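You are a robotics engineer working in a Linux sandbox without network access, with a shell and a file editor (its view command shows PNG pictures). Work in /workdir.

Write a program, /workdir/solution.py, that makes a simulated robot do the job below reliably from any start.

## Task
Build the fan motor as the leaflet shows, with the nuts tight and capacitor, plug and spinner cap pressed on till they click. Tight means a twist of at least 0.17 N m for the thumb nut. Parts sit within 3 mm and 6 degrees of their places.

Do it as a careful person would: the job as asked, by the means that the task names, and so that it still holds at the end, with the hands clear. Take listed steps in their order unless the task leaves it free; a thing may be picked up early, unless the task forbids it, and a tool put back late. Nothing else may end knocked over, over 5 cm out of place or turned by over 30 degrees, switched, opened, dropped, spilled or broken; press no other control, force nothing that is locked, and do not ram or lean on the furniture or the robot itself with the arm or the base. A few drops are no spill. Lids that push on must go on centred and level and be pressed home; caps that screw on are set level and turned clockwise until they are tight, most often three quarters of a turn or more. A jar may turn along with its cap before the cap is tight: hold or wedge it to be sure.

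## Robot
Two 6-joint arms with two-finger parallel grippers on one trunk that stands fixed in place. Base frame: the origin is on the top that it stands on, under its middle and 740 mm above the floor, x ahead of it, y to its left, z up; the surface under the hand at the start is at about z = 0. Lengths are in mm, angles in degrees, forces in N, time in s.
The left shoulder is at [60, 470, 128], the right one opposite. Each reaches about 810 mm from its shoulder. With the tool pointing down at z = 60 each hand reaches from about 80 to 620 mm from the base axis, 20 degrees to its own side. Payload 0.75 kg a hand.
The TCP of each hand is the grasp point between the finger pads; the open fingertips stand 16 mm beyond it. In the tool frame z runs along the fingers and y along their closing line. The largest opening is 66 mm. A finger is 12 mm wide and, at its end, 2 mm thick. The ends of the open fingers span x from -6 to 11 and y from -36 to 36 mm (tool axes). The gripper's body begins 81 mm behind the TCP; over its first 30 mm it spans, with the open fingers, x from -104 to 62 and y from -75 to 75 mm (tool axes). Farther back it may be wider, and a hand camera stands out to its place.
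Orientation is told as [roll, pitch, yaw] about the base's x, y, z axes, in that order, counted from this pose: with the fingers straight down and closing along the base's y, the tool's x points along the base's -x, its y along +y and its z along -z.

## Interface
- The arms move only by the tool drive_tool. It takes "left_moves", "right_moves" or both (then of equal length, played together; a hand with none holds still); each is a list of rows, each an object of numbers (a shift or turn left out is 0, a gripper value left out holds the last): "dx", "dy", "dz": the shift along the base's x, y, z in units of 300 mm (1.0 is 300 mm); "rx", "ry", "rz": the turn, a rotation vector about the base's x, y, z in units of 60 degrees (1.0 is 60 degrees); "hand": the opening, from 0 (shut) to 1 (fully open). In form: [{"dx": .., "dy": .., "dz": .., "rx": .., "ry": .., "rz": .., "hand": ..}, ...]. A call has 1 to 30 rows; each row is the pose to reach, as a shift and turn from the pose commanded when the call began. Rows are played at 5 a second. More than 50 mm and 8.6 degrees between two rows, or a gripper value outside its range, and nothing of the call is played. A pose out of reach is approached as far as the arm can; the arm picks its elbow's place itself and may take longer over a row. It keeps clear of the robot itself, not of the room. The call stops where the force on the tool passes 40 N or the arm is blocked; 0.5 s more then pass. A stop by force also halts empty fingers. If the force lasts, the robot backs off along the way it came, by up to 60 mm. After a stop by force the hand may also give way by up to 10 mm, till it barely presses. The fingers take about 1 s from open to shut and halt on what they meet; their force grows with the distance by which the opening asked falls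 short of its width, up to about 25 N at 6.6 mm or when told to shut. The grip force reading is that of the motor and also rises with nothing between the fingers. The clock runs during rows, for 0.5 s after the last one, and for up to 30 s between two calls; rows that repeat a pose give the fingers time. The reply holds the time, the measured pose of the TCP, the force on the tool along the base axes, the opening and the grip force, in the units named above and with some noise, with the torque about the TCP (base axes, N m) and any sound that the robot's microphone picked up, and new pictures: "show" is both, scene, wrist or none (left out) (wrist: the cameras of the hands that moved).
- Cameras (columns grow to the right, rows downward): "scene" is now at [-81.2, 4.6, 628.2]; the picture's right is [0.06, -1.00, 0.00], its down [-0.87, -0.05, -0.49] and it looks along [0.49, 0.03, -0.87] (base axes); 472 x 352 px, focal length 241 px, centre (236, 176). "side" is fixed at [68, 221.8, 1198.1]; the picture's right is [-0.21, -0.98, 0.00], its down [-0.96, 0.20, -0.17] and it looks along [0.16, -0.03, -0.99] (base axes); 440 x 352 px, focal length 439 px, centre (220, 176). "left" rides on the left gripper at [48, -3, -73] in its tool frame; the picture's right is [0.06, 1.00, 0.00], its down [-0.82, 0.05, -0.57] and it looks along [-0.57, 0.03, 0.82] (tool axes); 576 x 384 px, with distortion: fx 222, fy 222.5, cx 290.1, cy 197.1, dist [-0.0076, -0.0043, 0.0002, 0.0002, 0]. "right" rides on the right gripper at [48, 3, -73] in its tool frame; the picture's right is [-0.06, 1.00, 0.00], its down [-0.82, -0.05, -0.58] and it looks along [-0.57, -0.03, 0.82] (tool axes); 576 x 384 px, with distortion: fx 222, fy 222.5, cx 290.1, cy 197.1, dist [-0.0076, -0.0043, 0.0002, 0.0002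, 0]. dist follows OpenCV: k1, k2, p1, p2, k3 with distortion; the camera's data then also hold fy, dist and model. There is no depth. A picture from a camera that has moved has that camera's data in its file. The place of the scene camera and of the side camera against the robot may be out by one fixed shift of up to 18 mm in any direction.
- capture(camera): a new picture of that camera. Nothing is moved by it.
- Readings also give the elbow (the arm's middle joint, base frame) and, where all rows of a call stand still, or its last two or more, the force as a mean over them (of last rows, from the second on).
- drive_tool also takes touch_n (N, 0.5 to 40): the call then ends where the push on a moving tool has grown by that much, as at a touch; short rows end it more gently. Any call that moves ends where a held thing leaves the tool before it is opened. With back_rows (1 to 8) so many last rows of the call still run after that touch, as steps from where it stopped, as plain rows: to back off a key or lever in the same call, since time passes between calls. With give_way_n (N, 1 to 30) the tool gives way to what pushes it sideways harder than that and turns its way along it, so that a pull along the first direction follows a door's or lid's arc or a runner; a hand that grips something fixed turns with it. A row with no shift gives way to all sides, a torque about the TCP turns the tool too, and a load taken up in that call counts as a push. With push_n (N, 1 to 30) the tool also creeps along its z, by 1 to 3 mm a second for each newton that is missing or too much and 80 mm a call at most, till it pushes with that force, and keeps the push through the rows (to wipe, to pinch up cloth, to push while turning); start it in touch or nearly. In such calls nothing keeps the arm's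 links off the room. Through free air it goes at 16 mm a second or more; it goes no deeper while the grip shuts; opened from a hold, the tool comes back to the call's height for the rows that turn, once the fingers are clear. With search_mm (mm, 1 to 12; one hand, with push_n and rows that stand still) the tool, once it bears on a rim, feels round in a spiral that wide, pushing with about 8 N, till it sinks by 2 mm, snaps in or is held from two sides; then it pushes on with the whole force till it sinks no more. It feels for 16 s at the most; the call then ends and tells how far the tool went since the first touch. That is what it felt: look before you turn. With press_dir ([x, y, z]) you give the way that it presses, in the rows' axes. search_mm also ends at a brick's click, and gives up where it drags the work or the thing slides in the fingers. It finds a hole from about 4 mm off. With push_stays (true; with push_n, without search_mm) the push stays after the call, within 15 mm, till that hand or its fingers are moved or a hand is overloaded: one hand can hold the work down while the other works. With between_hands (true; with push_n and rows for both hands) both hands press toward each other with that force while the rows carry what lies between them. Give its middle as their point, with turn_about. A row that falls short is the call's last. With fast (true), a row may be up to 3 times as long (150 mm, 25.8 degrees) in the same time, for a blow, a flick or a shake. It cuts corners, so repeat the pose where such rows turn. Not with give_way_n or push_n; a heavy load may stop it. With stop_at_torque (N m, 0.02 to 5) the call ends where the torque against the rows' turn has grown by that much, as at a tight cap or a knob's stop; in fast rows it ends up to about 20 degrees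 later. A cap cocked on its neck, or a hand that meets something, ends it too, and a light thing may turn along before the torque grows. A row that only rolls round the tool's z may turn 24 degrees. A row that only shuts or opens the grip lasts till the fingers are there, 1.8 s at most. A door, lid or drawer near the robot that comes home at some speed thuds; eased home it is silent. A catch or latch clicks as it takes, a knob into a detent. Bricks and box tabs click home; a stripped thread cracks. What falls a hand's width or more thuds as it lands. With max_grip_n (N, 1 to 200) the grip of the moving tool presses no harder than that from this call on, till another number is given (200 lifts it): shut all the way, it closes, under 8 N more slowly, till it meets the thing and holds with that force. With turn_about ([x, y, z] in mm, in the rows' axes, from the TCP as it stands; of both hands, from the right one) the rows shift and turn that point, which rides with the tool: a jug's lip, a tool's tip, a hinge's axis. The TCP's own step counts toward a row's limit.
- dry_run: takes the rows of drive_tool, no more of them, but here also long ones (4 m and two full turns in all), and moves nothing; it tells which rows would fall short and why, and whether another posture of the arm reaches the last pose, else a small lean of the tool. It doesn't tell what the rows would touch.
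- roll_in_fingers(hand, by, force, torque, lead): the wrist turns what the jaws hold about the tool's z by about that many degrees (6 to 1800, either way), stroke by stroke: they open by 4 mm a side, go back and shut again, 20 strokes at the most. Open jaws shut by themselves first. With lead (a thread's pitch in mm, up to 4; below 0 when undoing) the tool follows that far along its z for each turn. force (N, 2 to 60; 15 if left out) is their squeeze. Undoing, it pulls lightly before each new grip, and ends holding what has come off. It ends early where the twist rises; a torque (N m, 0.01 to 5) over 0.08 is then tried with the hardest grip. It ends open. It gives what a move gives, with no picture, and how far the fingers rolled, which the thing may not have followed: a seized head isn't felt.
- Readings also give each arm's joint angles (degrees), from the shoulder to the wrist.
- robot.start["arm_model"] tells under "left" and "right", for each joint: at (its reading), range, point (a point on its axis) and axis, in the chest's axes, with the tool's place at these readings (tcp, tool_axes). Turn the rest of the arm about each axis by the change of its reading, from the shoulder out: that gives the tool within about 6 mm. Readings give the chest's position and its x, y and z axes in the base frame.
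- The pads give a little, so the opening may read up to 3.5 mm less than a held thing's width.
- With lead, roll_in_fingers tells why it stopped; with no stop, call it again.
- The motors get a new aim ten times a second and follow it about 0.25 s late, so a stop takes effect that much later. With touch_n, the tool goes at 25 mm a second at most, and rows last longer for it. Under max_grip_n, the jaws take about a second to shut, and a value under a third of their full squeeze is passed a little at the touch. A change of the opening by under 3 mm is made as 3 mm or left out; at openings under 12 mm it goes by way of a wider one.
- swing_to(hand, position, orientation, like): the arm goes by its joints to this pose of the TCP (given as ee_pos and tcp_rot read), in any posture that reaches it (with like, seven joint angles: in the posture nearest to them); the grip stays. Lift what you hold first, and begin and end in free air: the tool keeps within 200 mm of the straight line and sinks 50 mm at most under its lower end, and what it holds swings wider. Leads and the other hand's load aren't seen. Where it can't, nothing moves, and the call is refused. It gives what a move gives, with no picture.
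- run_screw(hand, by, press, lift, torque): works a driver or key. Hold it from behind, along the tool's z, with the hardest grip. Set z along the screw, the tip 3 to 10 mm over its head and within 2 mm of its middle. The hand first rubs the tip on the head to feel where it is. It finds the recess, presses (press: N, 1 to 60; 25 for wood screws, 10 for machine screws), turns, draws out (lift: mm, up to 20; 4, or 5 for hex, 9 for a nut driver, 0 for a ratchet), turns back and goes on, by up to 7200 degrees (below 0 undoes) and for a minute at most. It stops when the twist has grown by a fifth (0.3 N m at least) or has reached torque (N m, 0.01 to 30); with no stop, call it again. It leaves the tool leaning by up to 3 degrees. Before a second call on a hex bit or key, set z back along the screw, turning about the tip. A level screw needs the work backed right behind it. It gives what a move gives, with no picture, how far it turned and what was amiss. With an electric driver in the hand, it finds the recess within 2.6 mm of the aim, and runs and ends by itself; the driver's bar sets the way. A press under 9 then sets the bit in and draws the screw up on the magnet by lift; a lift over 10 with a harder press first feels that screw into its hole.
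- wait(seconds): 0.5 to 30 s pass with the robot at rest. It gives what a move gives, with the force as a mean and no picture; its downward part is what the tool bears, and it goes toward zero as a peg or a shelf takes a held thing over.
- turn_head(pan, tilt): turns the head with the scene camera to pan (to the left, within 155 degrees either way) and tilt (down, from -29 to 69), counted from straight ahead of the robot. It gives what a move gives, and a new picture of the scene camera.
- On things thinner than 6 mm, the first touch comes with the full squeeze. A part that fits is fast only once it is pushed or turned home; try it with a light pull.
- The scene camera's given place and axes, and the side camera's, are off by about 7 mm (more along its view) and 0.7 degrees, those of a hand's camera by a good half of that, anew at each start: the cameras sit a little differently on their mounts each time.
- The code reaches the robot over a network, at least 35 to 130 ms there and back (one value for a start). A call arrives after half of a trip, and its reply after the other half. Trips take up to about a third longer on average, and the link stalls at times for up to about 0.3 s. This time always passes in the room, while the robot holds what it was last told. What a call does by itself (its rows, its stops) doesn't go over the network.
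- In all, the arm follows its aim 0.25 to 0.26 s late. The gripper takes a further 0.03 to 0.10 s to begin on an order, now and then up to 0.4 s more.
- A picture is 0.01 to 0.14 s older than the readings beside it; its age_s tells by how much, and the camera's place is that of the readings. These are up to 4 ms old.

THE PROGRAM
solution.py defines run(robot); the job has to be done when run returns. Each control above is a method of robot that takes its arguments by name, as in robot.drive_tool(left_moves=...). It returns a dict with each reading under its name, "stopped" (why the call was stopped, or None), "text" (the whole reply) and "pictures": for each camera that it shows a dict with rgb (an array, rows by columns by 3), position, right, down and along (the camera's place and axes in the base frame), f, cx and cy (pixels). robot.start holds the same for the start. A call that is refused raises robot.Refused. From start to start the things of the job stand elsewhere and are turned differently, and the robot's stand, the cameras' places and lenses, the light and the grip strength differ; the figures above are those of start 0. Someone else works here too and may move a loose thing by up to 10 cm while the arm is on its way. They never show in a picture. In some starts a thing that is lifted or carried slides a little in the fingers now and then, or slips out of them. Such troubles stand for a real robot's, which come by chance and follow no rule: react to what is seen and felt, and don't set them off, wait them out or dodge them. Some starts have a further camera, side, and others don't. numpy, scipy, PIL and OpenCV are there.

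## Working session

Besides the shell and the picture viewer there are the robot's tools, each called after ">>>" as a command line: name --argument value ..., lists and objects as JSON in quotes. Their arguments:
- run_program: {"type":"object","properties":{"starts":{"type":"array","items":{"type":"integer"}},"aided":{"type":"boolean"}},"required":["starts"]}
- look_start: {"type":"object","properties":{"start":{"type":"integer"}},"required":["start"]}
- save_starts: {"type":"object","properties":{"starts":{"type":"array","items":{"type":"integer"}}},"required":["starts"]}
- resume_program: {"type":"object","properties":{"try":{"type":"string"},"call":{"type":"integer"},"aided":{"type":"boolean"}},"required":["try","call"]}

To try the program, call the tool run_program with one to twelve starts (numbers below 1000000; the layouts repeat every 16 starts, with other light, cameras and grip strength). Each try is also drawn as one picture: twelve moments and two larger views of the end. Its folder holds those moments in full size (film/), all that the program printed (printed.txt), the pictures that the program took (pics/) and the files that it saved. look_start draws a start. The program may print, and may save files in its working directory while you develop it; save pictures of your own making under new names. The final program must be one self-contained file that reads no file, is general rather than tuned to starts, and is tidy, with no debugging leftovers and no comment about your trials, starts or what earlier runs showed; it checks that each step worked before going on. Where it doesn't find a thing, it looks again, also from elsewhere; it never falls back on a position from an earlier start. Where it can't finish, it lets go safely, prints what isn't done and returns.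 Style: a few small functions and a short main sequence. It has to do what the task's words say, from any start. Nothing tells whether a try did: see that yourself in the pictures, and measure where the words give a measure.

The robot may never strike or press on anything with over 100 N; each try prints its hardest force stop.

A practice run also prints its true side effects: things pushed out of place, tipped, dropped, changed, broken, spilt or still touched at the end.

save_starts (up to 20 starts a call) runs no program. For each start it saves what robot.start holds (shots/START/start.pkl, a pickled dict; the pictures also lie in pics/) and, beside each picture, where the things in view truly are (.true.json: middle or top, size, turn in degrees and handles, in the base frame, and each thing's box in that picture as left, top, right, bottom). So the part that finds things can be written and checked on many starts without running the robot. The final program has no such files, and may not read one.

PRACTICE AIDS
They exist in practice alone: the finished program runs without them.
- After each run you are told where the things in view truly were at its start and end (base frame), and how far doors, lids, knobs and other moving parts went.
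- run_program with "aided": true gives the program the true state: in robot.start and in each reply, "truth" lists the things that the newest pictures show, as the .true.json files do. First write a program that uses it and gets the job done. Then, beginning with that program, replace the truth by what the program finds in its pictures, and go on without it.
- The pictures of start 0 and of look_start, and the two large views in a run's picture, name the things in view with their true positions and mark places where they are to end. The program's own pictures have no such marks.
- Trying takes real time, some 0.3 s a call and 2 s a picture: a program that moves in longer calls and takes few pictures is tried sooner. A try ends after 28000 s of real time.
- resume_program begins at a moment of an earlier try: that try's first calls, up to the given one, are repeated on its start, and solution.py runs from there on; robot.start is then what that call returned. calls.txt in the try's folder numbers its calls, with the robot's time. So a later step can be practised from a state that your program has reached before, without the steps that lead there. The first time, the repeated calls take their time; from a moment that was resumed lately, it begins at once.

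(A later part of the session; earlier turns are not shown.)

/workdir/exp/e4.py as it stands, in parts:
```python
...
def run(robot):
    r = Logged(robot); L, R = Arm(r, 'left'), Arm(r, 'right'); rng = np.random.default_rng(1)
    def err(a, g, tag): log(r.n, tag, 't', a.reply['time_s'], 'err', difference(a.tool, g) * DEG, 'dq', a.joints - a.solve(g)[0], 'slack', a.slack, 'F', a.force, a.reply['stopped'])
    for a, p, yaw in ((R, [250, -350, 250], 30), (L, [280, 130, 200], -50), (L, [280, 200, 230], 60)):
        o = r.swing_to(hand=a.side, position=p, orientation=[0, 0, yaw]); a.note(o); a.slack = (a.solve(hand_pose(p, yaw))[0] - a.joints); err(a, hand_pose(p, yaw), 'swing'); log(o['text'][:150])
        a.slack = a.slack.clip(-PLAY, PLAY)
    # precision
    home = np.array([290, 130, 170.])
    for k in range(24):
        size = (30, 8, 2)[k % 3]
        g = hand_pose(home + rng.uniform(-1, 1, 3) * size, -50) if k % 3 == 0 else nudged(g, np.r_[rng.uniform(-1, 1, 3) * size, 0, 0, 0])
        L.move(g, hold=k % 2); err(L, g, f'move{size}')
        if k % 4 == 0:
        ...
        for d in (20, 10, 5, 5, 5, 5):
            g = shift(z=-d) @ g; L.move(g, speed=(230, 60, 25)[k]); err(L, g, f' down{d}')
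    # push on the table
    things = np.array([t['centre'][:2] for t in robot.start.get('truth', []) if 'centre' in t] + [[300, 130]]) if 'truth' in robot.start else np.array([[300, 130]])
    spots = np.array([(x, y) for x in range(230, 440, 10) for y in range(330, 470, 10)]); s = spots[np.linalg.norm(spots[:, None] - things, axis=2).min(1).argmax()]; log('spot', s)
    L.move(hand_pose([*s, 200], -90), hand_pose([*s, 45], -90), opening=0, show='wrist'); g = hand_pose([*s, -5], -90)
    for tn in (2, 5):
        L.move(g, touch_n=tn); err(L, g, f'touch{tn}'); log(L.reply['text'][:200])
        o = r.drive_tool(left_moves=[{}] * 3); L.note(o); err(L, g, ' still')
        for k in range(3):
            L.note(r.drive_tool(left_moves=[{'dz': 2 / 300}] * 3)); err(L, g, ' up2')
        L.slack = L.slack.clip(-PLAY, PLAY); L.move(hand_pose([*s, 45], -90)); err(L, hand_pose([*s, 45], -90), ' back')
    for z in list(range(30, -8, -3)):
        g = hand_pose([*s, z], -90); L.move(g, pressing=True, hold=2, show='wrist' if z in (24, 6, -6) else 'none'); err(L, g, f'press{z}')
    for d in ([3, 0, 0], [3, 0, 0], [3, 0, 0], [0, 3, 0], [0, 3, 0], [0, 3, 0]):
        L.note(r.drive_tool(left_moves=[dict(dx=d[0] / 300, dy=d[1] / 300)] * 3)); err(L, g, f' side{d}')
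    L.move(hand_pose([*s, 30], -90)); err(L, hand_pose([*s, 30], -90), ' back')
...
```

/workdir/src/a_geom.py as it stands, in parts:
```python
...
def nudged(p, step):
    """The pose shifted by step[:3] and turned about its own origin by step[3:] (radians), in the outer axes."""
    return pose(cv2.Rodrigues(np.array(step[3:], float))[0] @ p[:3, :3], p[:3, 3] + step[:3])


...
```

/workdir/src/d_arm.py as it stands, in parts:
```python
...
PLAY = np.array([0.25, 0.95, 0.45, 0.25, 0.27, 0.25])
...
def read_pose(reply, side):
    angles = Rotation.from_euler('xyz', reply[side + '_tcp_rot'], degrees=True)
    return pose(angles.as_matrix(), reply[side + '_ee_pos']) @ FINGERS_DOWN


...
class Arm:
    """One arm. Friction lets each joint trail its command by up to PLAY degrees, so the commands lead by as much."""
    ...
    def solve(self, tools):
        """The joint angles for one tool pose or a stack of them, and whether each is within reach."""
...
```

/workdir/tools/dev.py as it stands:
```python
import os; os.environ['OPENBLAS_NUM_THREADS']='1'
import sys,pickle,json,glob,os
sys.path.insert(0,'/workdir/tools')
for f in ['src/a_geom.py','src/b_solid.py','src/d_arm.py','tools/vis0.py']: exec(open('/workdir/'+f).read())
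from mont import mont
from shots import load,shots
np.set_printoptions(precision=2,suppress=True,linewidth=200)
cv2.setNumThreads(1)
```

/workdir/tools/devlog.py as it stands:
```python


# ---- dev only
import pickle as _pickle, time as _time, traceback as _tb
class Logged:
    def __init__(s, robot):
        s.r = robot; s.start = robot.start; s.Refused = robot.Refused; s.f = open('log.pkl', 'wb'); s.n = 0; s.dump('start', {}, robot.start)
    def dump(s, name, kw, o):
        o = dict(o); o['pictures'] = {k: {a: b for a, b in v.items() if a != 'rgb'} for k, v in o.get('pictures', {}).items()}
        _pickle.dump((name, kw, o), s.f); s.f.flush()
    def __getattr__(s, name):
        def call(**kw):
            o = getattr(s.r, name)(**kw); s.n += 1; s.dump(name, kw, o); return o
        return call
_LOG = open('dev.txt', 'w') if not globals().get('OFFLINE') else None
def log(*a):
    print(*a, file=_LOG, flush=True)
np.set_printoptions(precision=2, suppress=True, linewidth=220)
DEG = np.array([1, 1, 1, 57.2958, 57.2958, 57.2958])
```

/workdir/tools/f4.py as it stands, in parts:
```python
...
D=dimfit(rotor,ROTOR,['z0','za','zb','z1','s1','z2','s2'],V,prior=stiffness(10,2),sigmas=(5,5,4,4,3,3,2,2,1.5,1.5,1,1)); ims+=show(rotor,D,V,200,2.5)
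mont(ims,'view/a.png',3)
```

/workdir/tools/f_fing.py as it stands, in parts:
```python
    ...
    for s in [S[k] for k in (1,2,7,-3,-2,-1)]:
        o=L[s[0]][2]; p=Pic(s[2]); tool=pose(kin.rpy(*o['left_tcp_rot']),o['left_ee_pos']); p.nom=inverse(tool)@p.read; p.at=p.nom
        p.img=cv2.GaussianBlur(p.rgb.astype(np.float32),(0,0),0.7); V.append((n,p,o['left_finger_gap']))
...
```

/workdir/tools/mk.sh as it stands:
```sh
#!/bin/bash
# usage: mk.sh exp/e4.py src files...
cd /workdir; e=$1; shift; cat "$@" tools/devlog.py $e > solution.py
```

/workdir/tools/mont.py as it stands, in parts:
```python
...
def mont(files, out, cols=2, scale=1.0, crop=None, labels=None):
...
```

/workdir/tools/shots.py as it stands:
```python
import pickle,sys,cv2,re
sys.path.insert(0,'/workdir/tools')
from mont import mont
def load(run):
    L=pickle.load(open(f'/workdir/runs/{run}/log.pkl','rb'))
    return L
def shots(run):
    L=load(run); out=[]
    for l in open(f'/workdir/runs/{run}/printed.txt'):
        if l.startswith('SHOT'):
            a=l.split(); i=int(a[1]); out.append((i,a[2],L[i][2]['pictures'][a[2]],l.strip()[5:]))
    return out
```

```bash
cd /workdir; sed -n '1,200p' runs/005_start0/dev.txt | sed 's/ dq \[[^]]*\]//; s/ None$//' | tr -s ' ' | cut -c1-170 | grep -v '^left_\|^time_s\|^$'
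```

```text
1 swing t 1.7 err [ 1.9 1.9 -3.5 -0.7 1.21 -0.2 ] slack [-0.09 -1.37 0.36 -0.06 -0.39 -0.3 ] F [4. 1.9 2. ]
2 swing t 3.1 err [ 1.9 -1.3 -14.6 1.87 1.19 0.59] slack [ 0.12 -2.13 0.09 0.01 -0.18 -0.47] F [ 2.9 -4.5 1. ]
l
3 swing t 5.2 err [ 1.8 -3.2 -11. 1.19 1.04 -0.39] slack [-0.07 -1.77 -0.04 -0.06 0.22 0.32] F [ 2.5 -3.3 1. ]
4 move30 t 9.1 err [-1.41 2.17 -3.95 1.06 1.54 0.01] slack [ 0.25 0.12 0.45 -0.25 -0.27 0.22] F [ 0.1 -0.3 1.2]
5 wait t 11.7 err [-2.11 2.27 -5.15 1.21 1.67 -0.19] slack [ 0.25 0.12 0.45 -0.25 -0.27 0.22] F [ 0.61 -0.46 1.61]
6 move8 t 12.8 err [ 0.91 0.18 -5.22 0.4 0.46 -0.1 ] slack [-0.06 0.26 -0.45 -0.25 -0.08 0.25] F [-1.8 3.4 0.3]
7 again t 13.6 err [ 0.91 -0.52 -4.42 0.59 0.23 -0.2 ] slack [ 0.22 -0.95 -0.28 -0.08 0.26 0.25] F [-0.3 0. -3.1]
8 move2 t 14.4 err [ 1.7 -1.25 1.78 -0.22 -0.05 0.2 ] slack [-0.12 -0.95 0.12 0.16 0.07 -0.05] F [ 0.1 -0.7 -1.8]
9 wrist t 15.2 err [ 0.2 -0.15 2.18 0.04 0.42 0.2 ] slack [0.04 0.03 0.04 0.19 0.27 0.09] F [-0.7 2. -2.2]
10 wrist t 16.0 err [ 0.1 -0.05 2.48 0.04 0.42 0.2 ] slack [-0. 0.04 0.01 0.02 0.27 -0. ] F [ 0.2 -0.3 -1.9]
11 shoulder t 16.8 err [0.3 0.05 2.28 0.11 0.49 0.2 ] slack [ 0.03 0.95 0.07 -0. -0.09 0.03] F [-1.5 1.8 -0.2]
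12 move30 t 18.3 err [ 0.65 0.99 0.61 0.13 -0.15 -0.3 ] slack [ 0.25 -0.86 0.45 -0.05 0.15 0.25] F [ 3.9 -3.3 0. ]
13 wrist t 19.1 err [-0.05 -0.61 0.51 -0.28 0.02 -0.1 ] slack [-0.02 -0.02 0.01 0.19 -0.15 -0.16] F [ 0.8 -1.7 0. ]
14 wrist t 19.9 err [ 0.55 -0.31 0.61 -0.17 -0.27 -0.2 ] slack [-0.06 0.03 -0.02 -0.04 0.27 -0.01] F [-0.2 -0.3 -1.4]
15 shoulder t 20.7 err [ 0.55 0.29 -1.29 0.28 -0.03 -0.2 ] slack [ 0.03 0.95 0.01 0.03 -0.23 0.03] F [-1.4 2. -0.2]
16 move8 t 21.7 err [ 0.97 -0.43 -0.04 0.21 -0.09 0.2 ] slack [-0.01 -0.95 0.45 0.25 -0.27 0.01] F [ 2.1 -3.9 2.1]
17 wait t 24.3 err [ 0.17 0.17 -0.54 0.21 -0.09 0.3 ] slack [-0.01 -0.95 0.45 0.25 -0.27 0.01] F [ 2.64 -3.74 0.74]
18 move2 t 25.3 err [-0.74 -2.86 -0.05 -0.42 0.04 -0.2 ] slack [ 0.06 0.79 -0.25 -0.01 0.04 -0.19] F [-1.9 3.1 -2.4]
19 again t 26.1 err [-0.54 -0.26 -0.65 -0. -0. 0.4 ] slack [-0.25 -0.95 0.34 -0.25 0.27 -0.24] F [ 2. -4.5 0. ]
20 move30 t 27.3 err [-0.31 2.26 -0.52 0.23 0.19 0.5 ] slack [ 0.25 0.95 -0.45 -0.05 0.15 -0.1 ] F [-0.7 4. -1.5]
21 wrist t 28.1 err [-0.61 -0.34 -0.02 -0.19 0.23 0.5 ] slack [-0.1 -0.16 0.32 0.25 -0.27 -0.08] F [-1.9 2.4 -0.2]
22 wrist t 28.9 err [ 0.29 -0.84 1.28 -0.42 0.04 0.5 ] slack [ 0.05 0.05 0.18 -0.25 0.06 0.04] F [-1.2 3.2 -0.8]
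23 shoulder t 29.7 err [ 1.69 -2.04 -2.62 -0.06 0.08 0.5 ] slack [ 0.01 0.72 0.13 0.15 0.17 -0. ] F [-2.3 1.4 -0.1]
24 move8 t 30.9 err [ 2.91 -4.5 0.49 -0.11 -0.49 0.1 ] slack [ 0.11 -0.95 0.45 0.11 0.21 -0.02] F [ 0.2 0. -2.5]
25 wrist t 31.9 err [ 0.61 -1.1 2.59 0.79 0.14 0.1 ] slack [0.01 0.07 0.3 0.23 0.27 0.02] F [-0.2 1.9 -2.1]
26 wrist t 32.7 err [ 0.11 -0.6 3.19 0.95 0.27 0.1 ] slack [-0.01 0.01 0.11 -0.04 0.27 -0.01] F [-1.1 0.3 -2. ]
27 shoulder t 33.5 err [ 0.41 -0.7 3.39 1.01 0.2 0.1 ] slack [-0.02 0.95 0.12 0.1 -0.08 -0.02] F [-0.5 1. 0.5]
28 move2 t 34.5 err [ 1.26 -0.4 2.02 -0.42 0.04 0.1 ] slack [-0.01 -0.88 0.45 0. -0.27 -0.09] F [ 1.4 -4.5 1.3]
29 wait t 37.1 err [ 1.16 -0. 2.02 -0.42 0.04 0.1 ] slack [-0.01 -0.88 0.45 0. -0.27 -0.09] F [ 1.8 -2.97 0.46]
30 move30 t 38.3 err [ 1.09 -0.24 0. 0.21 -0.09 -0.1 ] slack [ 0.02 0.71 -0.11 -0.07 0.04 -0.13] F [-2.7 3.8 -1.7]
31 again t 39.1 err [ 0.99 -0.74 -0.4 -0.01 -0.14 0.4 ] slack [ 0.01 -0.95 0.45 0.25 -0.18 -0.15] F [ 2.9 -2.5 2.1]
32 move8 t 40.1 err [-1.17 -0.29 -0.97 -0.35 0.1 0.1 ] slack [ 0.22 0.95 -0.45 -0.01 0.27 -0.12] F [-1.9 4.2 -2.2]
33 wrist t 41.1 err [ 0.33 -0.79 1.03 -0.38 -0.32 0.1 ] slack [-0.02 -0.06 0.45 -0.24 -0.27 -0.03] F [ 1.2 -0.5 1.8]
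34 wrist t 41.9 err [ 0.03 -0.19 0.73 -0.23 -0.19 0.1 ] slack [ 0.02 -0. -0.05 -0.07 0.27 0.02] F [-1.7 2.5 -1.9]
35 shoulder t 42.8 err [ 0.23 -1.19 -3.27 0.29 0.12 0.1 ] slack [-0.04 0.7 0.16 -0. -0.12 -0.04] F [-2.2 4. -1.2]
36 move2 t 43.8 err [ 1.22 -1.64 0.86 0.17 0.27 0.2 ] slack [-0.15 -0.95 0.45 0.1 -0.27 -0.25] F [-0.5 -0.6 -2.3]
37 wrist t 44.6 err [ 0.22 -0.74 1.36 0.47 0.53 0.2 ] slack [-0.02 -0.02 0.12 0.24 0.27 -0.02] F [-1. 0.9 -1.2]
38 wrist t 45.4 err [ 0.02 -0.24 3.46 0.61 0.52 0.2 ] slack [-0.03 0.03 0.36 -0.22 -0.02 -0.03] F [-1.7 2.4 -2.3]
39 shoulder t 46.2 err [ 0.52 -0.34 3.06 0.75 0.5 0.2 ] slack [ 0.01 0.95 0.14 0.08 -0.1 0.01] F [-2.1 4.6 -1.6]
40 move30 t 47.6 err [ 0.62 1.08 3.34 -0.31 -0.26 0.1 ] slack [-0.12 -0.47 0.45 -0.19 -0.27 -0.23] F [ 3.5 -3.6 0.3]
41 wait t 50.2 err [-0.08 2.58 3.24 -0.31 -0.26 0.1 ] slack [-0.12 -0.47 0.45 -0.19 -0.27 -0.23] F [ 2.23 -4.04 0.95]
42 move8 t 51.2 err [-1.27 0.12 0.7 0.23 0.19 -0. ] slack [ 0.12 -0.95 0.45 0.2 -0.17 0.13] F [ 0.8 -1.7 -1.3]
43 again t 52.0 err [ 0.03 0.12 0.6 0.06 -0.08 -0. ] slack [-0.25 0.02 0.45 -0.15 -0.27 -0.25] F [ 0.9 -3.1 1. ]
44 move2 t 52.9 err [ 0.26 -0.02 1.44 -0.22 -0.05 -0. ] slack [ 0.06 0.95 -0.37 0.18 0.25 0.07] F [-2.1 3.9 -1.3]
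45 wrist t 53.7 err [-0.14 -0.42 1.74 -0.35 0.1 0.1 ] slack [ 0.02 0. 0.05 0.11 0.27 -0.05] F [-0.4 0.9 -1.4]
46 wrist t 54.5 err [ 0.46 0.18 2.04 -0.15 -0.13 -0. ] slack [-0.03 0.02 0.04 -0.05 0.25 0.02] F [ 0.2 0.2 -1. ]
47 shoulder t 55.2 err [ 0.56 -0.02 1.74 -0.15 -0.13 -0. ] slack [-0. 0.95 0.01 0. 0.04 -0. ] F [ 0.1 -0.2 1.1]
48 move30 t 56.7 err [ 0.53 -0.65 -1.38 0.08 0.06 0.1 ] slack [-0.24 0.69 -0.36 -0.01 0.27 -0.25] F [-3.7 3.7 -2.4]
49 wrist t 57.5 err [ 0.13 0.45 -1.48 0.38 0.32 0.1 ] slack [ 0.06 -0.05 0.05 -0.02 0.11 0.06] F [-1.4 3. -2.4]
50 wrist t 58.3 err [-0.17 -0.25 -0.68 0.32 0.4 0.1 ] slack [-0.04 -0.06 0.23 0.25 -0.27 -0.03] F [-1.5 3.2 -1.4]
51 shoulder t 59.1 err [ 0.23 -1.25 -7.28 0.93 0.91 0.1 ] slack [ 0.01 0.48 -0.06 -0.08 0.14 0.02] F [-2.5 3.8 -1.1]
52 move8 t 60.1 err [ 1.86 -3.37 -2.41 0.22 0.05 0.1 ] slack [ 0.16 -0.95 0.45 -0.17 -0.27 0.06] F [ 2.4 -4.4 2. ]
53 wait t 62.6 err [ 0.96 -2.97 -1.81 0.14 -0.01 -0. ] slack [ 0.16 -0.95 0.45 -0.17 -0.27 0.06] F [ 2.97 -3.92 0.87]
54 move2 t 63.6 err [0.02 0.27 0.48 0.01 0.14 0.1 ] slack [-0.17 -0.95 -0.34 0.14 0.09 -0.25] F [ 0.2 0. -1.9]
55 again t 64.4 err [-0.08 0.07 -0.02 0.06 -0.08 -0.2 ] slack [ 0.2 0.01 0.43 -0.15 -0.27 0.14] F [ 2.3 -3.5 2. ]
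56 move30 t 65.6 err [ 0.42 1.71 -0.21 -0.21 0.09 -0.2 ] slack [ 0.25 0.95 -0.45 0.07 0.27 0.25] F [-2.8 3.9 -2.4]
57 wrist t 66.4 err [-0.08 -0.59 0.99 -0.69 0.2 0.2 ] slack [-0.05 -0.08 0.34 0.25 -0.27 -0.25] F [ 0.7 0.4 -0.1]
58 wrist t 67.2 err [ 0.32 -0.49 0.69 -0.58 -0.09 0.1 ] slack [-0.09 0.01 -0.06 -0.04 0.27 -0.01] F [ 0.4 0.4 -1.3]
59 shoulder t 68.0 err [ 0.02 -1.39 -3.31 -0.05 0.22 0.1 ] slack [-0.09 0.75 0.08 -0. -0.09 -0.09] F [-1.5 2.9 -1.3]
60 move8 t 69.2 err [ 1.14 -0.62 -1.56 0.15 0.13 0.1 ] slack [-0.15 -0.95 0.45 -0.25 0.22 -0.24] F [ 1.5 -4.2 0.1]
61 wrist t 70.0 err [-0.76 0.58 -1.86 0.48 0.67 0.1 ] slack [ 0. 0.01 -0.07 0.15 0.09 0.02] F [ 0.4 1. -0.9]
62 wrist t 70.8 err [-0.76 0.48 -1.66 0.55 0.59 0.1 ] slack [-0.05 -0.03 0.07 -0.25 -0.27 -0.06] F [-0.5 1.3 -1.6]
63 shoulder t 71.6 err [-0.36 -0.02 -1.56 0.39 0.46 0.1 ] slack [-0. 0.95 0. 0.03 0.18 -0. ] F [-0.6 1.2 1.3]
64 move2 t 72.4 err [ 0.54 -2.15 1.45 -0.17 -0.27 0.1 ] slack [ 0.09 -0.95 0.13 -0.1 -0.27 -0.01] F [-0.4 -0.3 -1.7]
65 wait t 75.0 err [ 0.44 -2.85 2.85 -0.46 -0.39 0.1 ] slack [ 0.09 -0.95 0.13 -0.1 -0.27 -0.01] F [ 0.18 0.5 -1.69]
66 move30 t 76.8 err [-0.99 -0.43 -0.91 -0.33 0.24 -0. ] slack [-0.2 -0.86 0.15 -0.15 0.06 -0.12] F [ 2.8 -4.4 1.8]
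67 again t 77.6 err [-1.19 -0.63 -0.81 -0.08 -0.06 0. ] slack [ 0.06 0.95 -0.45 -0.24 0.27 0.06] F [-1.9 3.2 -0.6]
68 move8 t 78.4 err [-1.94 -1.66 -0.69 0.08 0.06 -0.1 ] slack [-0.11 -0.95 0.45 -0.01 0.26 -0.01] F [ 3.4 -4. 0.1]
69 wrist t 79.2 err [-1.74 0.44 0.31 0.56 -0.05 -0.1 ] slack [ 0.01 0.12 0.03 -0.25 -0.15 -0.06] F [-0.3 1.8 -1.1]
70 wrist t 80.0 err [ 0.66 0.54 0.41 0.64 -0.77 -0.2 ] slack [-0.03 -0.01 0.03 0.05 -0.27 -0.04] F [ 1.2 -0.4 -0.4]
71 shoulder t 80.8 err [ 1.66 1.34 -0.59 0.91 -0.93 -0.1 ] slack [ 0.04 0.95 -0.06 0.25 0.04 -0.12] F [-0.3 1.6 0.8]
72 move2 t 82.0 err [ 0.21 -0.57 -0.52 0.19 -0.23 -0.2 ] slack [-0.25 0.81 -0.37 0.25 0.04 -0.25] F [-3. 3. -1.4]
73 wrist t 82.8 err [-0.39 0.83 -0.22 0.58 0.09 -0.2 ] slack [ 0.06 -0.04 0.11 -0.25 -0.13 0.07] F [-0.5 1.3 -1.9]
74 wrist t 83.6 err [-0.19 0.53 -0.12 0.5 0.03 -0.2 ] slack [-0.01 0. 0.02 0.25 -0.27 -0.01] F [-0.3 0.9 -0.7]
75 shoulder t 84.4 err [-0.39 -0.17 -4.42 0.9 0.49 -0.2 ] slack [-0.02 0.73 0.01 -0.13 0.02 0.01] F [-2.1 3.3 -0.1]
76 above t 86.2 err [ 0.4 -3. -1.3 0.17 0.27 -0.1 ] slack [ 0.13 0.2 0.33 0.12 -0.05 0.22] F [-0.9 2.7 -1.6]
77 down20 t 87.2 err [ 2.4 -1.5 -2.5 0.14 -0.01 0.2 ] slack [-0.13 -0.95 0.45 -0.16 -0.13 -0.09] F [ 3.1 -4. 1.2]
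78 down10 t 88.2 err [-0.8 -1. 0.8 -0.14 0.01 -0.1 ] slack [ 0.12 -0.94 0.45 0.16 -0.27 -0.25] F [ 3.6 -4.1 1.3]
79 down5 t 89.0 err [-0. 2.6 -1.6 0.14 -0.01 0.1 ] slack [-0.09 0.95 -0.29 -0.16 0.04 0.05] F [ 0.5 -1.3 2. ]
80 down5 t 89.8 err [-1. 1.2 -1.9 0.08 0.06 0.1 ] slack [ 0.23 0.95 -0.18 0.24 0.07 0.13] F [0.2 0.2 2.3]
81 down5 t 90.6 err [-1.1 1.4 -3.6 0.45 0.25 0.1 ] slack [-0.04 0.86 -0.12 0.05 -0.12 -0.25] F [0.9 0. 1. ]
82 down5 t 91.4 err [-1.1 1.3 -0.8 0.29 0.12 0.1 ] slack [-0.25 0.1 0.16 0.25 -0.27 -0.25] F [ 1.1 -1.6 1.3]
83 above t 92.8 err [-0.7 0.3 -3.6 0.46 0.39 0.1 ] slack [-0.25 0.67 -0.45 0.2 0.25 -0.25] F [-2.8 3.2 -1.8]
84 down20 t 94.0 err [ 1.1 -0.4 -0.8 0.22 0.05 -0.4 ] slack [ 0.05 -0.95 0.45 -0.17 -0.27 0.2 ] F [ 2.8 -3.3 1.5]
85 down10 t 95.0 err [ 0.1 -0.7 -0.1 -0.2 0.09 -0.4 ] slack [ 0.25 -0.95 0.45 0.06 -0.15 0.25] F [ 2.8 -4.3 0.3]
86 down5 t 95.8 err [-0.2 0.4 -1.6 -0. -0. 0.1] slack [ 0.25 0.06 0.06 -0.25 0.06 0.16] F [ 2. -2.3 0.6]
87 down5 t 96.6 err [-0.6 1. -2.2 0. 0. 0.1] slack [ 0.01 0.95 -0.22 -0. 0.22 -0.25] F [1.2 0.4 2.7]
88 down5 t 97.4 err [-0.5 0.8 -2. -0.06 0.08 0.1 ] slack [ 0.06 0.95 -0.13 -0.1 0.18 -0.25] F [ 0.9 -0.4 2.3]
89 down5 t 98.2 err [-1.4 0.4 -3.1 0.21 -0.09 -0.2 ] slack [ 0.03 0.95 -0.23 -0.06 0.23 -0.05] F [ 1. -0.4 1.9]
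90 above t 99.4 err [ 0.8 1.2 -4.5 0.02 0.28 0.3 ] slack [ 0.03 0.95 -0.45 0.04 0.27 -0.25] F [-2.9 4.1 -0.5]
91 down20 t 101.0 err [ 0.9 0.1 2.2 0.06 -0.08 0.1 ] slack [ 0.25 -0.09 0.45 -0.15 -0.27 -0.04] F [ 1.4 -2.1 1.7]
92 down10 t 102.4 err [-0.4 -0.3 0.3 -0.01 -0.14 -0.1 ] slack [ 0.13 0.07 0.41 0.25 -0.21 -0.25] F [ 1.4 -1.6 2.1]
93 down5 t 103.7 err [-0.4 0.2 -2.1 -0.27 0.17 -0. ] slack [-0.14 0.95 -0.13 -0.04 0.27 0.14] F [-0.5 -1.5 1.7]
94 down5 t 104.7 err [-0.6 1.6 -3. 0.23 0.19 -0. ] slack [ 0.25 0.95 -0.21 -0.25 0.03 0.25] F [ 0.5 -1.6 2.7]
95 down5 t 105.7 err [-2.1 0.5 -3. 0.23 0.19 0. ] slack [ 0.07 0.95 -0.2 -0.02 0.03 0.07] F [ 0.3 -0.5 1.2]
96 down5 t 106.6 err [-1. 1.8 -3.6 0.17 0.27 0.1 ] slack [-0.16 0.95 -0.39 -0.12 0.17 -0.24] F [ 0. -0.9 2.9]
spot [250 460]
99 touch2 t 114.8 err [-2. 0.4 21.3 -0.7 0.6 0.2] slack [ 0.25 0.95 0.45 -0.25 -0.27 0.25] F [-1. -0.9 9.8] stopped in row 4 (left hand): the force on the tool changed by
l
100 still t 116.0 err [-2. 0.4 21.4 -0.7 0.6 0.2] slack [ 0.25 0.95 0.45 -0.25 -0.27 0.25] F [-1.69 -0.22 6.55]
101 up2 t 117.2 err [-3.6 0.9 21.6 -0.6 1.1 0.09] slack [ 0.25 0.95 0.45 -0.25 -0.27 0.25] F [ 1.05 0.14 -1.08]
102 up2 t 118.5 err [-4.3 0.7 21.8 -0.6 1.3 0.09] slack [ 0.25 0.95 0.45 -0.25 -0.27 0.25] F [ 0.44 0.54 -2.24]
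103 up2 t 119.7 err [-5.5 0.6 22.8 -0.6 1.6 0.09] slack [ 0.25 0.95 0.45 -0.25 -0.27 0.25] F [ 0.33 0.43 -3.16]
104 back t 120.7 err [ 9.2 0.1 7.8 -0.21 -2. -0.3 ] slack [ 0.25 -0.16 0.45 -0.25 0.27 0.25] F [-0.4 0.6 -3.3]
105 touch5 t 123.6 err [ 6.2 -0.2 21.3 0.2 -1.9 -0.3] slack [-0.02 0.95 0.45 0.2 -0.27 -0.04] F [-1.6 -1.2 9.2] stopped in row 3 (left hand): the force on the tool change
lef
106 still t 124.8 err [ 6.2 -0.2 21.4 0.2 -1.9 -0.3] slack [-0.02 0.95 0.45 0.2 -0.27 -0.04] F [-1.32 -0.29 7.33]
107 up2 t 126.0 err [ 6.2 -0.2 21.4 0.2 -1.9 -0.3] slack [-0.02 0.95 0.45 0.2 -0.27 -0.04] F [ 0.82 -0.06 1.83]
108 up2 t 127.2 err [ 4.1 -0. 21.3 0.2 -1.3 -0.3] slack [-0.02 0.95 0.45 0.2 -0.27 -0.04] F [ 0.88 -0.03 -2.74]
109 up2 t 128.6 err [ 2.7 -0.1 22.8 0.2 -1. -0.3] slack [-0.02 0.95 0.45 0.2 -0.27 -0.04] F [ 0.64 0.25 -3.23]
110 back t 129.8 err [ 8.5 0.7 8.4 -0.1 -2.3 0.1] slack [ 0.07 0.31 0.45 0.25 0.27 -0.04] F [ 0.4 -0.9 -2.7]
111 press30 t 131.2 err [ 4.7 0.2 7. 0.2 -1.5 0.1] slack [ 0.09 2.34 1.04 0.38 -0.77 -0.26] F [0.4 0.36 1.83]
112 press27 t 132.6 err [ 4.9 1. 6.7 -0.2 -1.5 0.1] slack [ 0.25 2.29 1.01 0.07 -0.67 0.27] F [ 0.41 -0.51 2.1 ]
113 press24 t 133.9 err [ 5.2 0.4 5.8 0.3 -1.5 -0.3] slack [ 0.06 2.06 0.98 0.27 -0.44 0.01] F [0.26 0.2 2.07]
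114 press21 t 135.4 err [ 4.9 0.1 6.3 -0.1 -1.5 0. ] slack [-0.12 2.26 0.95 0.22 -0.58 -0.1 ] F [ 0.16 -0.25 2.29]
115 press18 t 136.8 err [ 4.9 -0.6 6.7 -0.1 -1.5 0. ] slack [ 0.17 2.36 0.98 -0.03 -0.7 0.19] F [0.35 0.5 2.1 ]
116 press15 t 138.2 err [ 4.4 -0.3 6.4 -0.1 -1.4 0. ] slack [-0.24 2.36 0.91 -0.04 -0.73 -0.22] F [ 0.56 -0.47 2.25]
117 press12 t 139.6 err [ 4.5 -0.4 6.9 -0.1 -1.4 0. ] slack [-0.02 2.46 0.96 -0.04 -0.89 0. ] F [ 0.12 -0.11 2.44]
118 press9 t 140.9 err [ 4.6 -0.9 7.2 -0.1 -1.5 0. ] slack [-0.18 2.6 0.92 -0.02 -0.89 -0.16] F [-1.55 -0.29 12.83]
119 press6 t 142.4 err [ 4.6 -0.9 10.1 -0.2 -1.5 0. ] slack [-0.32 3.24 1.14 -0.18 -1.75 -0.19] F [-8.72 -3.62 27.11]
120 press3 t 143.7 err [ 5.9 -1. 13.4 -0.1 -1.9 0.3] slack [-0.25 0.95 0.45 -0.22 -0.27 -0.25] F [-12.17 -3.05 34.27] stopped in row 4 (left hand): the force on the tool 
121 press0 t 145.3 err [ 6.7 -0.8 16.4 -0.29 -2.3 0.61] slack [-0.22 0.95 0.45 -0.24 -0.27 -0.25] F [-10.98 -0.99 39.45] stopped in row 4 (left hand): the force on the to
122 press-3 t 146.5 err [ 5.8 -1.5 19.6 -0.39 -2.2 0.61] slack [-0.09 0.95 0.45 -0.25 -0.27 -0.25] F [-10.94 -1.21 39.95] stopped in row 4 (left hand): the force on the t
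123 press-6 t 147.8 err [ 6.7 -1.2 22.6 -0.58 -2.6 0.91] slack [-0.06 0.95 0.45 -0.25 -0.27 -0.25] F [5.4 1. 4.2] stopped in row 3 (left hand): the force on the tool pass
124 side[3, 0, 0] t 149.0 err [ 7.8 -1.3 22.7 -0.59 -2.7 0.51] slack [-0.06 0.95 0.45 -0.25 -0.27 -0.25] F [-4.33 0.12 1.68]
125 side[3, 0, 0] t 150.2 err [ 8.5 -1. 22.6 -0.49 -2.3 0.61] slack [-0.06 0.95 0.45 -0.25 -0.27 -0.25] F [-10.54 -0.78 9.98]
126 side[3, 0, 0] t 151.3 err [ 9.4 -1.2 22.5 -0.49 -1.9 0.81] slack [-0.06 0.95 0.45 -0.25 -0.27 -0.25] F [-16.26 0.99 16.84]
127 side[0, 3, 0] t 152.6 err [ 9.6 -1.1 22.5 -0.78 -1.81 1.21] slack [-0.06 0.95 0.45 -0.25 -0.27 -0.25] F [-17. -5.15 17.37]
128 side[0, 3, 0] t 153.7 err [ 9.7 -0.6 22.6 -1.18 -1.82 1.52] slack [-0.06 0.95 0.45 -0.25 -0.27 -0.25] F [-16.31 -10.24 18.17]
129 side[0, 3, 0] t 154.9 err [13.6 6.4 22.8 -0.58 -2.5 0.71] slack [-0.06 0.95 0.45 -0.25 -0.27 -0.25] F [-2.73 -0.97 1.03]
130 back t 155.9 err [ 8.1 1.4 4.3 -0.1 -1.5 0. ] slack [ 0.25 -0.74 0.45 -0.25 0.27 0.25] F [ 0. 0.1 -3.5]
131 push3 t 158.5 err [12.6 0.1 40.8 -0.1 -3. -0.1] slack [ 0.25 -0.74 0.45 -0.25 0.27 0.25] F [0.07 0.29 0.04]
132 wait t 160.1 err [12.4 0.5 39.8 -0.1 -2.9 -0.1] slack [ 0.25 -0.74 0.45 -0.25 0.27 0.25] F [-0.13 0.29 2.31]
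133 push10 t 162.7 err [14.8 0.4 22.3 -0.1 -3.3 -0.1] slack [ 0.25 -0.74 0.45 -0.25 0.27 0.25] F [-1.67 0.34 7.95]
134 wait t 164.3 err [14.8 0.4 22.2 -0.1 -3.3 -0.1] slack [ 0.25 -0.74 0.45 -0.25 0.27 0.25] F [-9.74 0.02 34.75]
135 push25 t 166.9 err [14.8 0.4 22.3 -0.1 -3.4 0. ] slack [ 0.25 -0.74 0.45 -0.25 0.27 0.25] F [-7.69 0.12 26.66]
136 wait t 168.4 err [14.8 0.4 22.2 -0.1 -3.4 0. ] slack [ 0.25 -0.74 0.45 -0.25 0.27 0.25] F [-10.86 0.35 35.02]
137 back t 169.4 err [-2.6 0. -5.8 -0. 0.6 0. ] slack [ 0.24 -0.95 -0.45 0.21 0.27 0.25] F [ 0.9 0.5 -3.4]
138 back t 170.4 err [ 0.1 -0.1 -0.5 0.1 0.1 -0.1] slack [-0.13 -0.95 -0.41 -0.12 0.27 -0.11] F [ 0.1 -1. -3.3]
139 search t 189.8 err [ 1.4 0.1 22.6 -0.3 -2.3 0.01] slack [-0.13 -0.95 -0.41 -0.12 0.27 -0.11] F [-0.02 -1.43 9.4 ]
```

```bash
cd /workdir && cat > tools/logs.py <<'E'
from dev import *
def loadlog(run):
    f=open(f'/workdir/runs/{run}/log.pkl','rb'); L=[]
    while True:
        try: L.append(pickle.load(f))
        except (EOFError,pickle.UnpicklingError): return L
def rgb(run,n,cam): return np.ascontiguousarray(cv2.imread(f'/workdir/runs/{run}/pics/{n:03d}_{cam}.png')[...,::-1])
class Stub:
    def __init__(s,L): s.start=L[0][2]
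E
cat > tools/an4.py <<'E'
from logs import *
import PIL.Image
for run in ['005_start0','005_start1']:
    L=loadlog(run); A=Arm(Stub(L),'left'); rows=[]
    for n,(name,kw,o) in enumerate(L[:97]):
        if name=='swing_to' and kw['hand']=='left': c=read_pose({'left_ee_pos':kw['position'],'left_tcp_rot':kw['orientation']},'left')
        elif name=='drive_tool': r=kw['left_moves'][-1]; c=nudged(c,np.array([r[k] for k in ('dx','dy','dz','rx','ry','rz')])*np.repeat([300,np.pi/3],3))
        elif name!='wait': continue
        rows.append((n,o['time_s'],A.solve(c)[0],A.solve(read_pose(o,'left'))[0],name))
    im=np.full((1200,1800,3),255,np.uint8)
    for j in range(6):
        y0=100+j*200; sc=60 if j==1 else 120; cv2.line(im,(0,y0),(1800,y0),(200,200,200))
        for s in (-1,1): cv2.line(im,(0,int(y0+s*PLAY[j]*sc)),(1800,int(y0+s*PLAY[j]*sc)),(220,220,255))
        for a,b in zip(rows,rows[1:]):
            e=b[2][j]-b[3][j]+(1 if j==1 else 0); dq=b[3][j]-a[3][j]; x=int(b[0]*18.5); y=int(y0-e*sc)
            col=(0,0,255) if dq>0.25 else (255,0,0) if dq<-0.25 else (0,160,0)
            cv2.line(im,(x,y),(x,int(y-np.clip(dq,-.6,.6)*sc)),(180,180,180)); cv2.circle(im,(x,y),4,col,-1 if b[4]!='wait' else 1)
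    cv2.imwrite(f'view/{run}.png',im)
    if run=='005_start0':
        for a,b in list(zip(rows,rows[1:]))[:56]: print(b[0],b[4][0],'%.1f'%(b[1]-a[1]),'dc',(b[2]-a[2])[:5],'dq',(b[3]-a[3])[:5],'e',(b[2]-b[3])[:5])
E
python3 tools/an4.py | tr -s ' '
```

```text
3 s 2.1 dc [ -6.27 -11.07 8.18 0. 2.89] dq [ -6.08 -11.43 8.31 0.06 2.48] e [-0.07 -1.77 -0.04 -0.06 0.22]
4 d 3.9 dc [ 2.64 10.03 3.88 0.54 -12.54] dq [ 2.37 8.48 3.6 0.56 -11.9 ] e [ 0.2 -0.22 0.24 -0.08 -0.42]
5 w 2.6 dc [0. 0. 0. 0. 0.] dq [ 0.07 0.09 0.12 0.01 -0.01] e [ 0.13 -0.31 0.13 -0.08 -0.41]
6 d 1.1 dc [-0.81 1.21 -2.17 -0.61 -1.08] dq [-0.5 1.04 -1.18 -0.49 -1.24] e [-0.18 -0.14 -0.86 -0.21 -0.25]
7 d 0.8 dc [ 0.5 -1.87 -0.13 -0.13 0.54] dq [ 0.21 0.08 -0.26 -0.31 0.2 ] e [ 0.1 -2.09 -0.73 -0.03 0.09]
8 d 0.8 dc [-0.62 -0.54 -0.33 0.51 0.11] dq [-0.28 -0.41 -0.71 0.27 0.3 ] e [-0.24 -2.22 -0.35 0.21 -0.1 ]
9 d 0.8 dc [ 0.12 0.91 -0.1 0.26 0.79] dq [-0.04 -0.03 -0.04 0.23 0.56] e [-0.08 -1.28 -0.41 0.24 0.14]
10 d 0.8 dc [-0.04 -0.03 -0.04 -0.17 0.07] dq [ 0. -0.04 -0.01 -0. 0.04] e [-0.12 -1.27 -0.44 0.06 0.17]
11 d 0.8 dc [ 0. 1.26 0.06 -0.02 -0.28] dq [-0.03 0.08 -0.07 0. 0.09] e [-0.09 -0.09 -0.32 0.04 -0.21]
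12 d 1.5 dc [ 5.72 -5.51 0.77 -0.72 3.2 ] dq [ 5.4 -3.83 0.6 -0.53 2.88] e [ 0.23 -1.77 -0.14 -0.15 0.12]
13 d 0.8 dc [-0.25 0.84 -0.42 0.61 -0.58] dq [ 0.02 0.02 -0.01 0.37 -0.27] e [-0.04 -0.95 -0.55 0.09 -0.2 ]
14 d 0.8 dc [ 0.02 0.02 -0.02 -0.55 0.57] dq [ 0.06 -0.03 0.02 -0.32 -0.05] e [-0.08 -0.9 -0.59 -0.14 0.41]
15 d 0.8 dc [ 0.06 1.28 0.07 0.04 -0.28] dq [-0.03 0.29 -0.01 -0.03 0.23] e [ 0.01 0.09 -0.5 -0.07 -0.09]
16 d 1.0 dc [-0.04 -2.96 2.14 0.38 -0.92] dq [-0.01 -0.84 1.45 -0.01 -0.71] e [-0.02 -2.03 0.19 0.32 -0.3 ]
17 w 2.6 dc [0. 0. 0. 0. 0.] dq [ 0.05 -0.16 0.3 0. -0.14] e [-0.08 -1.87 -0.11 0.32 -0.16]
18 d 1.0 dc [ 0.33 2.01 -1.05 0.2 -0.08] dq [ 0.27 0.3 -0.4 0.44 -0.37] e [-0.01 -0.16 -0.76 0.08 0.12]
19 d 0.8 dc [-0.49 -1.87 0.84 -0.51 0.57] dq [-0.1 -0.15 0.31 -0.26 0.18] e [-0.41 -1.88 -0.23 -0.18 0.51]
20 d 1.2 dc [ 1.22 8.14 -12.24 0.23 5.22] dq [ 0.55 5.97 -11.11 0.05 5.43] e [ 0.26 0.29 -1.37 0. 0.29]
21 d 0.8 dc [-0.25 -0.93 0.44 0.56 -1.03] dq [ 0.1 0.16 -0.32 0.25 -0.19] e [-0.09 -0.8 -0.61 0.31 -0.55]
22 d 0.8 dc [ 0.1 0.16 -0.32 -0.7 0.27] dq [-0.05 -0.05 -0.18 -0.05 -0.07] e [ 0.06 -0.59 -0.75 -0.34 -0.22]
23 d 0.8 dc [-0.05 1.26 -0.14 0.25 -0.06] dq [-0.01 0.63 -0.13 -0.15 -0.17] e [ 0.02 0.04 -0.76 0.06 -0.11]
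24 d 1.2 dc [ 0.78 -2.52 -1.35 -0.51 1.74] dq [ 0.68 -0.16 -1.84 -0.46 1.68] e [ 0.12 -2.32 -0.27 0.01 -0.05]
25 d 1.0 dc [-0.11 0.92 -0.45 0.2 1.62] dq [-0.01 -0.07 -0.3 0.09 1.47] e [ 0.02 -1.32 -0.42 0.13 0.1 ]
26 d 0.8 dc [-0.01 -0.06 -0.32 -0.24 0.37] dq [ 0.01 -0.01 -0.11 0.03 0.31] e [ 0. -1.37 -0.63 -0.14 0.16]
27 d 0.8 dc [ 0.01 1.28 -0.02 0.04 -0.3 ] dq [ 0.02 0.06 -0.12 -0.1 0.08] e [-0.01 -0.15 -0.53 -0. -0.22]
28 d 1.0 dc [-0.69 -2.62 1.95 0.52 -2.06] dq [-0.69 -0.82 1.36 0.59 -1.85] e [-0. -1.94 0.05 -0.07 -0.43]
29 w 2.6 dc [0. 0. 0. 0. 0.] dq [-0.02 -0.08 0.11 0. -0.03] e [ 0.01 -1.86 -0.05 -0.07 -0.4 ]
30 d 1.2 dc [ 0.02 3.68 -4.06 -0.49 2.2 ] dq [-0. 2.1 -3.55 -0.43 1.92] e [ 0.04 -0.29 -0.56 -0.13 -0.12]
31 d 0.8 dc [ 0.01 -1.86 0.84 0.48 -0.52] dq [ 0.01 -0.07 0.17 0.07 -0.32] e [ 0.03 -2.08 0.1 0.28 -0.33]
32 d 1.0 dc [ 0.65 2.78 -2.57 0.11 1.33] dq [ 0.44 0.67 -1.21 0.38 0.38] e [ 0.24 0.04 -1.26 0.02 0.63]
33 d 1.0 dc [-0.22 -0.93 0.42 -0.57 -0.63] dq [ 0.02 0.06 -0.46 -0.35 0.16] e [ 0. -0.95 -0.37 -0.21 -0.17]
34 d 0.8 dc [ 0.02 0.07 -0.47 0.2 0.8 ] dq [-0.02 0. 0.05 0.03 0.14] e [ 0.05 -0.88 -0.9 -0.04 0.49]
35 d 0.9 dc [-0.02 1.3 0.13 0.07 -0.29] dq [ 0.04 0.65 -0.16 0. 0.12] e [-0.02 -0.23 -0.61 0.03 0.08]
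36 d 1.0 dc [-0.45 -1.98 -1.07 0.31 0.87] dq [-0.33 0.17 -1.35 0.2 1.15] e [-0.13 -2.39 -0.33 0.14 -0.2 ]
37 d 0.8 dc [ 0.16 0.92 -0.42 0.2 1.13] dq [ 0.02 0.02 -0.12 0.07 0.5 ] e [ 0. -1.49 -0.63 0.28 0.43]
38 d 0.8 dc [ 0.02 0.02 -0.13 -0.55 0.22] dq [ 0.03 -0.03 -0.36 -0.08 0.5 ] e [-0. -1.44 -0.4 -0.19 0.15]
39 d 0.8 dc [ 0.03 1.26 -0.27 0.22 -0.02] dq [-0.01 0.15 -0.14 -0.08 0.1 ] e [ 0.04 -0.33 -0.53 0.11 0.03]
40 d 1.4 dc [ -0.33 -8.44 16.36 -0.36 -10.58] dq [ -0.18 -6.8 15.89 -0.11 -10.39] e [-0.1 -1.97 -0.07 -0.14 -0.16]
41 w 2.6 dc [0. 0. 0. 0. 0.] dq [-0.03 -0.31 0.42 0. -0.12] e [-0.08 -1.66 -0.49 -0.14 -0.04]
42 d 1.0 dc [ 1.26 -0.86 0.02 0.45 1.3 ] dq [ 0.99 -0.39 -0.09 0.12 1.17] e [ 0.18 -2.14 -0.38 0.2 0.09]
43 d 0.8 dc [-0.51 0.87 0.24 -0.48 -0.55] dq [-0.09 -0.06 0.09 -0.15 -0.31] e [-0.24 -1.21 -0.24 -0.13 -0.15]
44 d 0.9 dc [ 0.24 1.1 -1.26 0.49 0.71] dq [-0.08 0.02 -0.45 0.16 0.2 ] e [ 0.08 -0.13 -1.05 0.2 0.37]
45 d 0.8 dc [-0.06 -0.93 0.34 0.13 0.07] dq [-0.02 -0. -0.05 0.2 0.02] e [ 0.04 -1.05 -0.65 0.13 0.41]
46 d 0.8 dc [-0.02 -0. -0.06 -0.46 0.08] dq [ 0.03 -0.02 -0.04 -0.3 0.1 ] e [-0.01 -1.04 -0.67 -0.03 0.39]
47 d 0.7 dc [ 0.03 1.29 0.02 0.05 -0.26] dq [ 0. 0.05 -0.01 -0. -0.04] e [ 0.01 0.2 -0.64 0.02 0.17]
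48 d 1.5 dc [-4.27 3.86 -7.3 0.13 3.41] dq [-4.01 4.05 -6.89 0.04 3.14] e [-0.25 0.02 -1.06 0.1 0.44]
49 d 0.8 dc [ 0.24 -0.68 0.34 0.03 0.25] dq [-0.06 0.05 -0.05 0.04 0.4 ] e [ 0.05 -0.72 -0.66 0.08 0.3 ]
50 d 0.8 dc [-0.06 0.05 -0.04 0.37 -0.48] dq [ 0.04 0.06 -0.23 0.1 0.17] e [-0.05 -0.72 -0.47 0.36 -0.34]
51 d 0.8 dc [ 0.04 1.37 -0.2 -0.25 0.27] dq [-0.01 0.87 0.06 0.08 -0.14] e [-0. -0.23 -0.73 0.03 0.06]
52 d 1.0 dc [ 0.54 -4.08 2.19 -0.41 -0.71] dq [ 0.38 -1.8 0.97 -0.31 -0.25] e [ 0.16 -2.51 0.49 -0.07 -0.4 ]
53 w 2.5 dc [0. 0. 0. 0. 0.] dq [ 0.08 -0.24 0.21 -0.01 -0.07] e [ 0.08 -2.27 0.28 -0.06 -0.33]
54 d 1.0 dc [-0.62 -0.35 -1.01 0.52 0.88] dq [-0.28 -0.37 -0.16 0.2 0.52] e [-0.27 -2.24 -0.57 0.26 0.04]
55 d 0.8 dc [ 0.5 0.88 0.97 -0.51 -0.55] dq [ 0.13 -0.02 0.13 -0.21 -0.18] e [ 0.1 -1.34 0.28 -0.04 -0.33]
56 d 1.2 dc [ 3.96 4.34 -5.87 0.38 2.12] dq [ 3.59 3.06 -4.56 0.28 1.36] e [ 0.48 -0.06 -1.03 0.07 0.42]
57 d 0.8 dc [-0.25 -0.93 0.43 0.53 -0.9 ] dq [ 0.05 0.08 -0.34 0.34 -0.11] e [ 0.17 -1.07 -0.27 0.26 -0.37]
58 d 0.8 dc [ 0.06 0.08 -0.35 -0.61 0.69] dq [ 0.09 -0.01 0.06 -0.31 -0.11] e [ 0.13 -0.98 -0.69 -0.04 0.42]
```

```bash
cd /workdir && grep SHOT runs/005_start0/dev.txt; python3 - <<'E'
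import sys; sys.path.insert(0,'tools')
from logs import *
L=loadlog('005_start0')
for n in (99,131,133,135,139): print(n,L[n][2]['text'][:420].replace('\n',' | '),'\n')
ns=[int(l.split()[1]) for l in open('runs/005_start0/dev.txt') if l.startswith('SHOT')]
mont([cv2.convertScaleAbs(rgb('005_start0',n,'right')[::-1,::-1,::-1],alpha=1.8)[:300,140:440] for n in ns[:8]+ns[9:]],'view/a.png',3,1.9,labels=[str(n) for n in ns])
E
tools/mk.sh exp/e5.py src/a_geom.py src/d_arm.py
```

```text
SHOT 144 -90 66
SHOT 146 -90 20
SHOT 148 -45 20
SHOT 150 0 20
SHOT 152 0 66
SHOT 154 45 20
SHOT 156 90 20
SHOT 159 -180 20
SHOT 161
SHOT 163
99 time_s: 114.8 | left_ee_pos: [248.0, 460.4, 16.3] | left_tcp_rot: [-0.6, -0.7, -89.8] | left_ft_force: [-1.0, -0.9, 9.8] | left_wrist_torque: [0.03, -0.06, 0.06] | left_finger_gap: 0.0 | left_finger_force: 18.1 | left_joint angles: [2.2, -14.3, 0.0, 150.8, 1.0, 44.2, -88.4] | left_elbow: [44.0, 470.8, 432.9] | right_ee_pos: [250.0, -349.8, 247.1] | right_tcp_rot: [0.1, 0.8, 29.8] | right_ft_force: [-0.3, 0.4, 0.6] | right_wrist_torque: [-0. 

131 time_s: 158.5 | left_ee_pos: [262.6, 460.1, 34.8] | left_tcp_rot: [3.0, -0.1, -90.1] | left_ft_force: [0.8, 0.2, 1.8] | left_mean force: [0.07, 0.29, 0.04] | left_wrist_torque: [0.01, 0.1, -0.01] | left_finger_gap: 8.7 | left_finger_force: 0.0 | left_joint angles: [2.8, -17.4, 0.0, 148.7, -0.1, 45.7, -87.3] | left_elbow: [27.0, 471.9, 431.9] | right_ee_pos: [249.8, -349.9, 247.3] | right_tcp_rot: [0.1, 0.8, 29.8] | right_ft_force: [0.5, -0. 

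133 time_s: 162.7 | left_ee_pos: [264.8, 460.4, 16.3] | left_tcp_rot: [3.3, -0.1, -90.1] | left_ft_force: [-10.0, -0.5, 30.4] | left_mean force: [-1.67, 0.34, 7.95] | left_wrist_torque: [0.26, 0.51, 0.05] | left_finger_gap: 10.4 | left_finger_force: 4.9 | left_joint angles: [2.8, -13.6, 0.0, 150.2, -0.1, 40.1, -87.2] | left_elbow: [47.0, 471.0, 434.0] | right_ee_pos: [249.8, -349.9, 247.3] | right_tcp_rot: [0.1, 0.8, 29.8] | right_ft_force: [0. 

135 time_s: 166.9 | left_ee_pos: [264.8, 460.4, 16.3] | left_tcp_rot: [3.4, -0.1, -90.0] | left_ft_force: [-9.6, 0.4, 32.6] | left_mean force: [-7.69, 0.12, 26.66] | left_wrist_torque: [0.22, 0.51, 0.08] | left_finger_gap: 10.4 | left_finger_force: 4.7 | left_joint angles: [2.8, -13.7, 0.0, 150.2, -0.2, 40.1, -87.1] | left_elbow: [47.0, 471.0, 434.0] | right_ee_pos: [249.8, -349.9, 247.3] | right_tcp_rot: [0.1, 0.8, 29.8] | right_ft_force: [0.2 

139 time_s: 189.8 | left_ee_pos: [251.4, 460.1, 16.6] | left_tcp_rot: [2.3, -0.3, -90.0] | left_ft_force: [8.0, -8.8, 11.2] | left_mean force: [-0.02, -1.43, 9.4] | left_wrist_torque: [0.03, 0.06, -0.05] | left_finger_gap: 7.8 | left_finger_force: 0.1 | left_joint angles: [2.8, -15.7, 0.0, 152.0, 0.2, 41.4, -87.4] | left_elbow: [35.9, 471.1, 433.1] | right_ee_pos: [249.8, -349.9, 247.3] | right_tcp_rot: [0.1, 0.8, 29.8] | right_ft_force: [0.5,  
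[ WARN:0@0.453] global loadsave.cpp:275 findDecoder imread_('/workdir/runs/005_start0/pics/144_right.png'): can't open/read file: check file path/integrity
Traceback (most recent call last):
  File "<stdin>", line 6, in <module>
  File "/workdir/tools/logs.py", line 7, in rgb
    def rgb(run,n,cam): return np.ascontiguousarray(cv2.imread(f'/workdir/runs/{run}/pics/{n:03d}_{cam}.png')[...,::-1])
                                                    ~~~~~~~~~~~~~~~~~~~~~~~~~~~~~~~~~~~~~~~~~~~~~~~~~~~~~~~~~^^^^^^^^^^
TypeError: 'NoneType' object is not subscriptable
```

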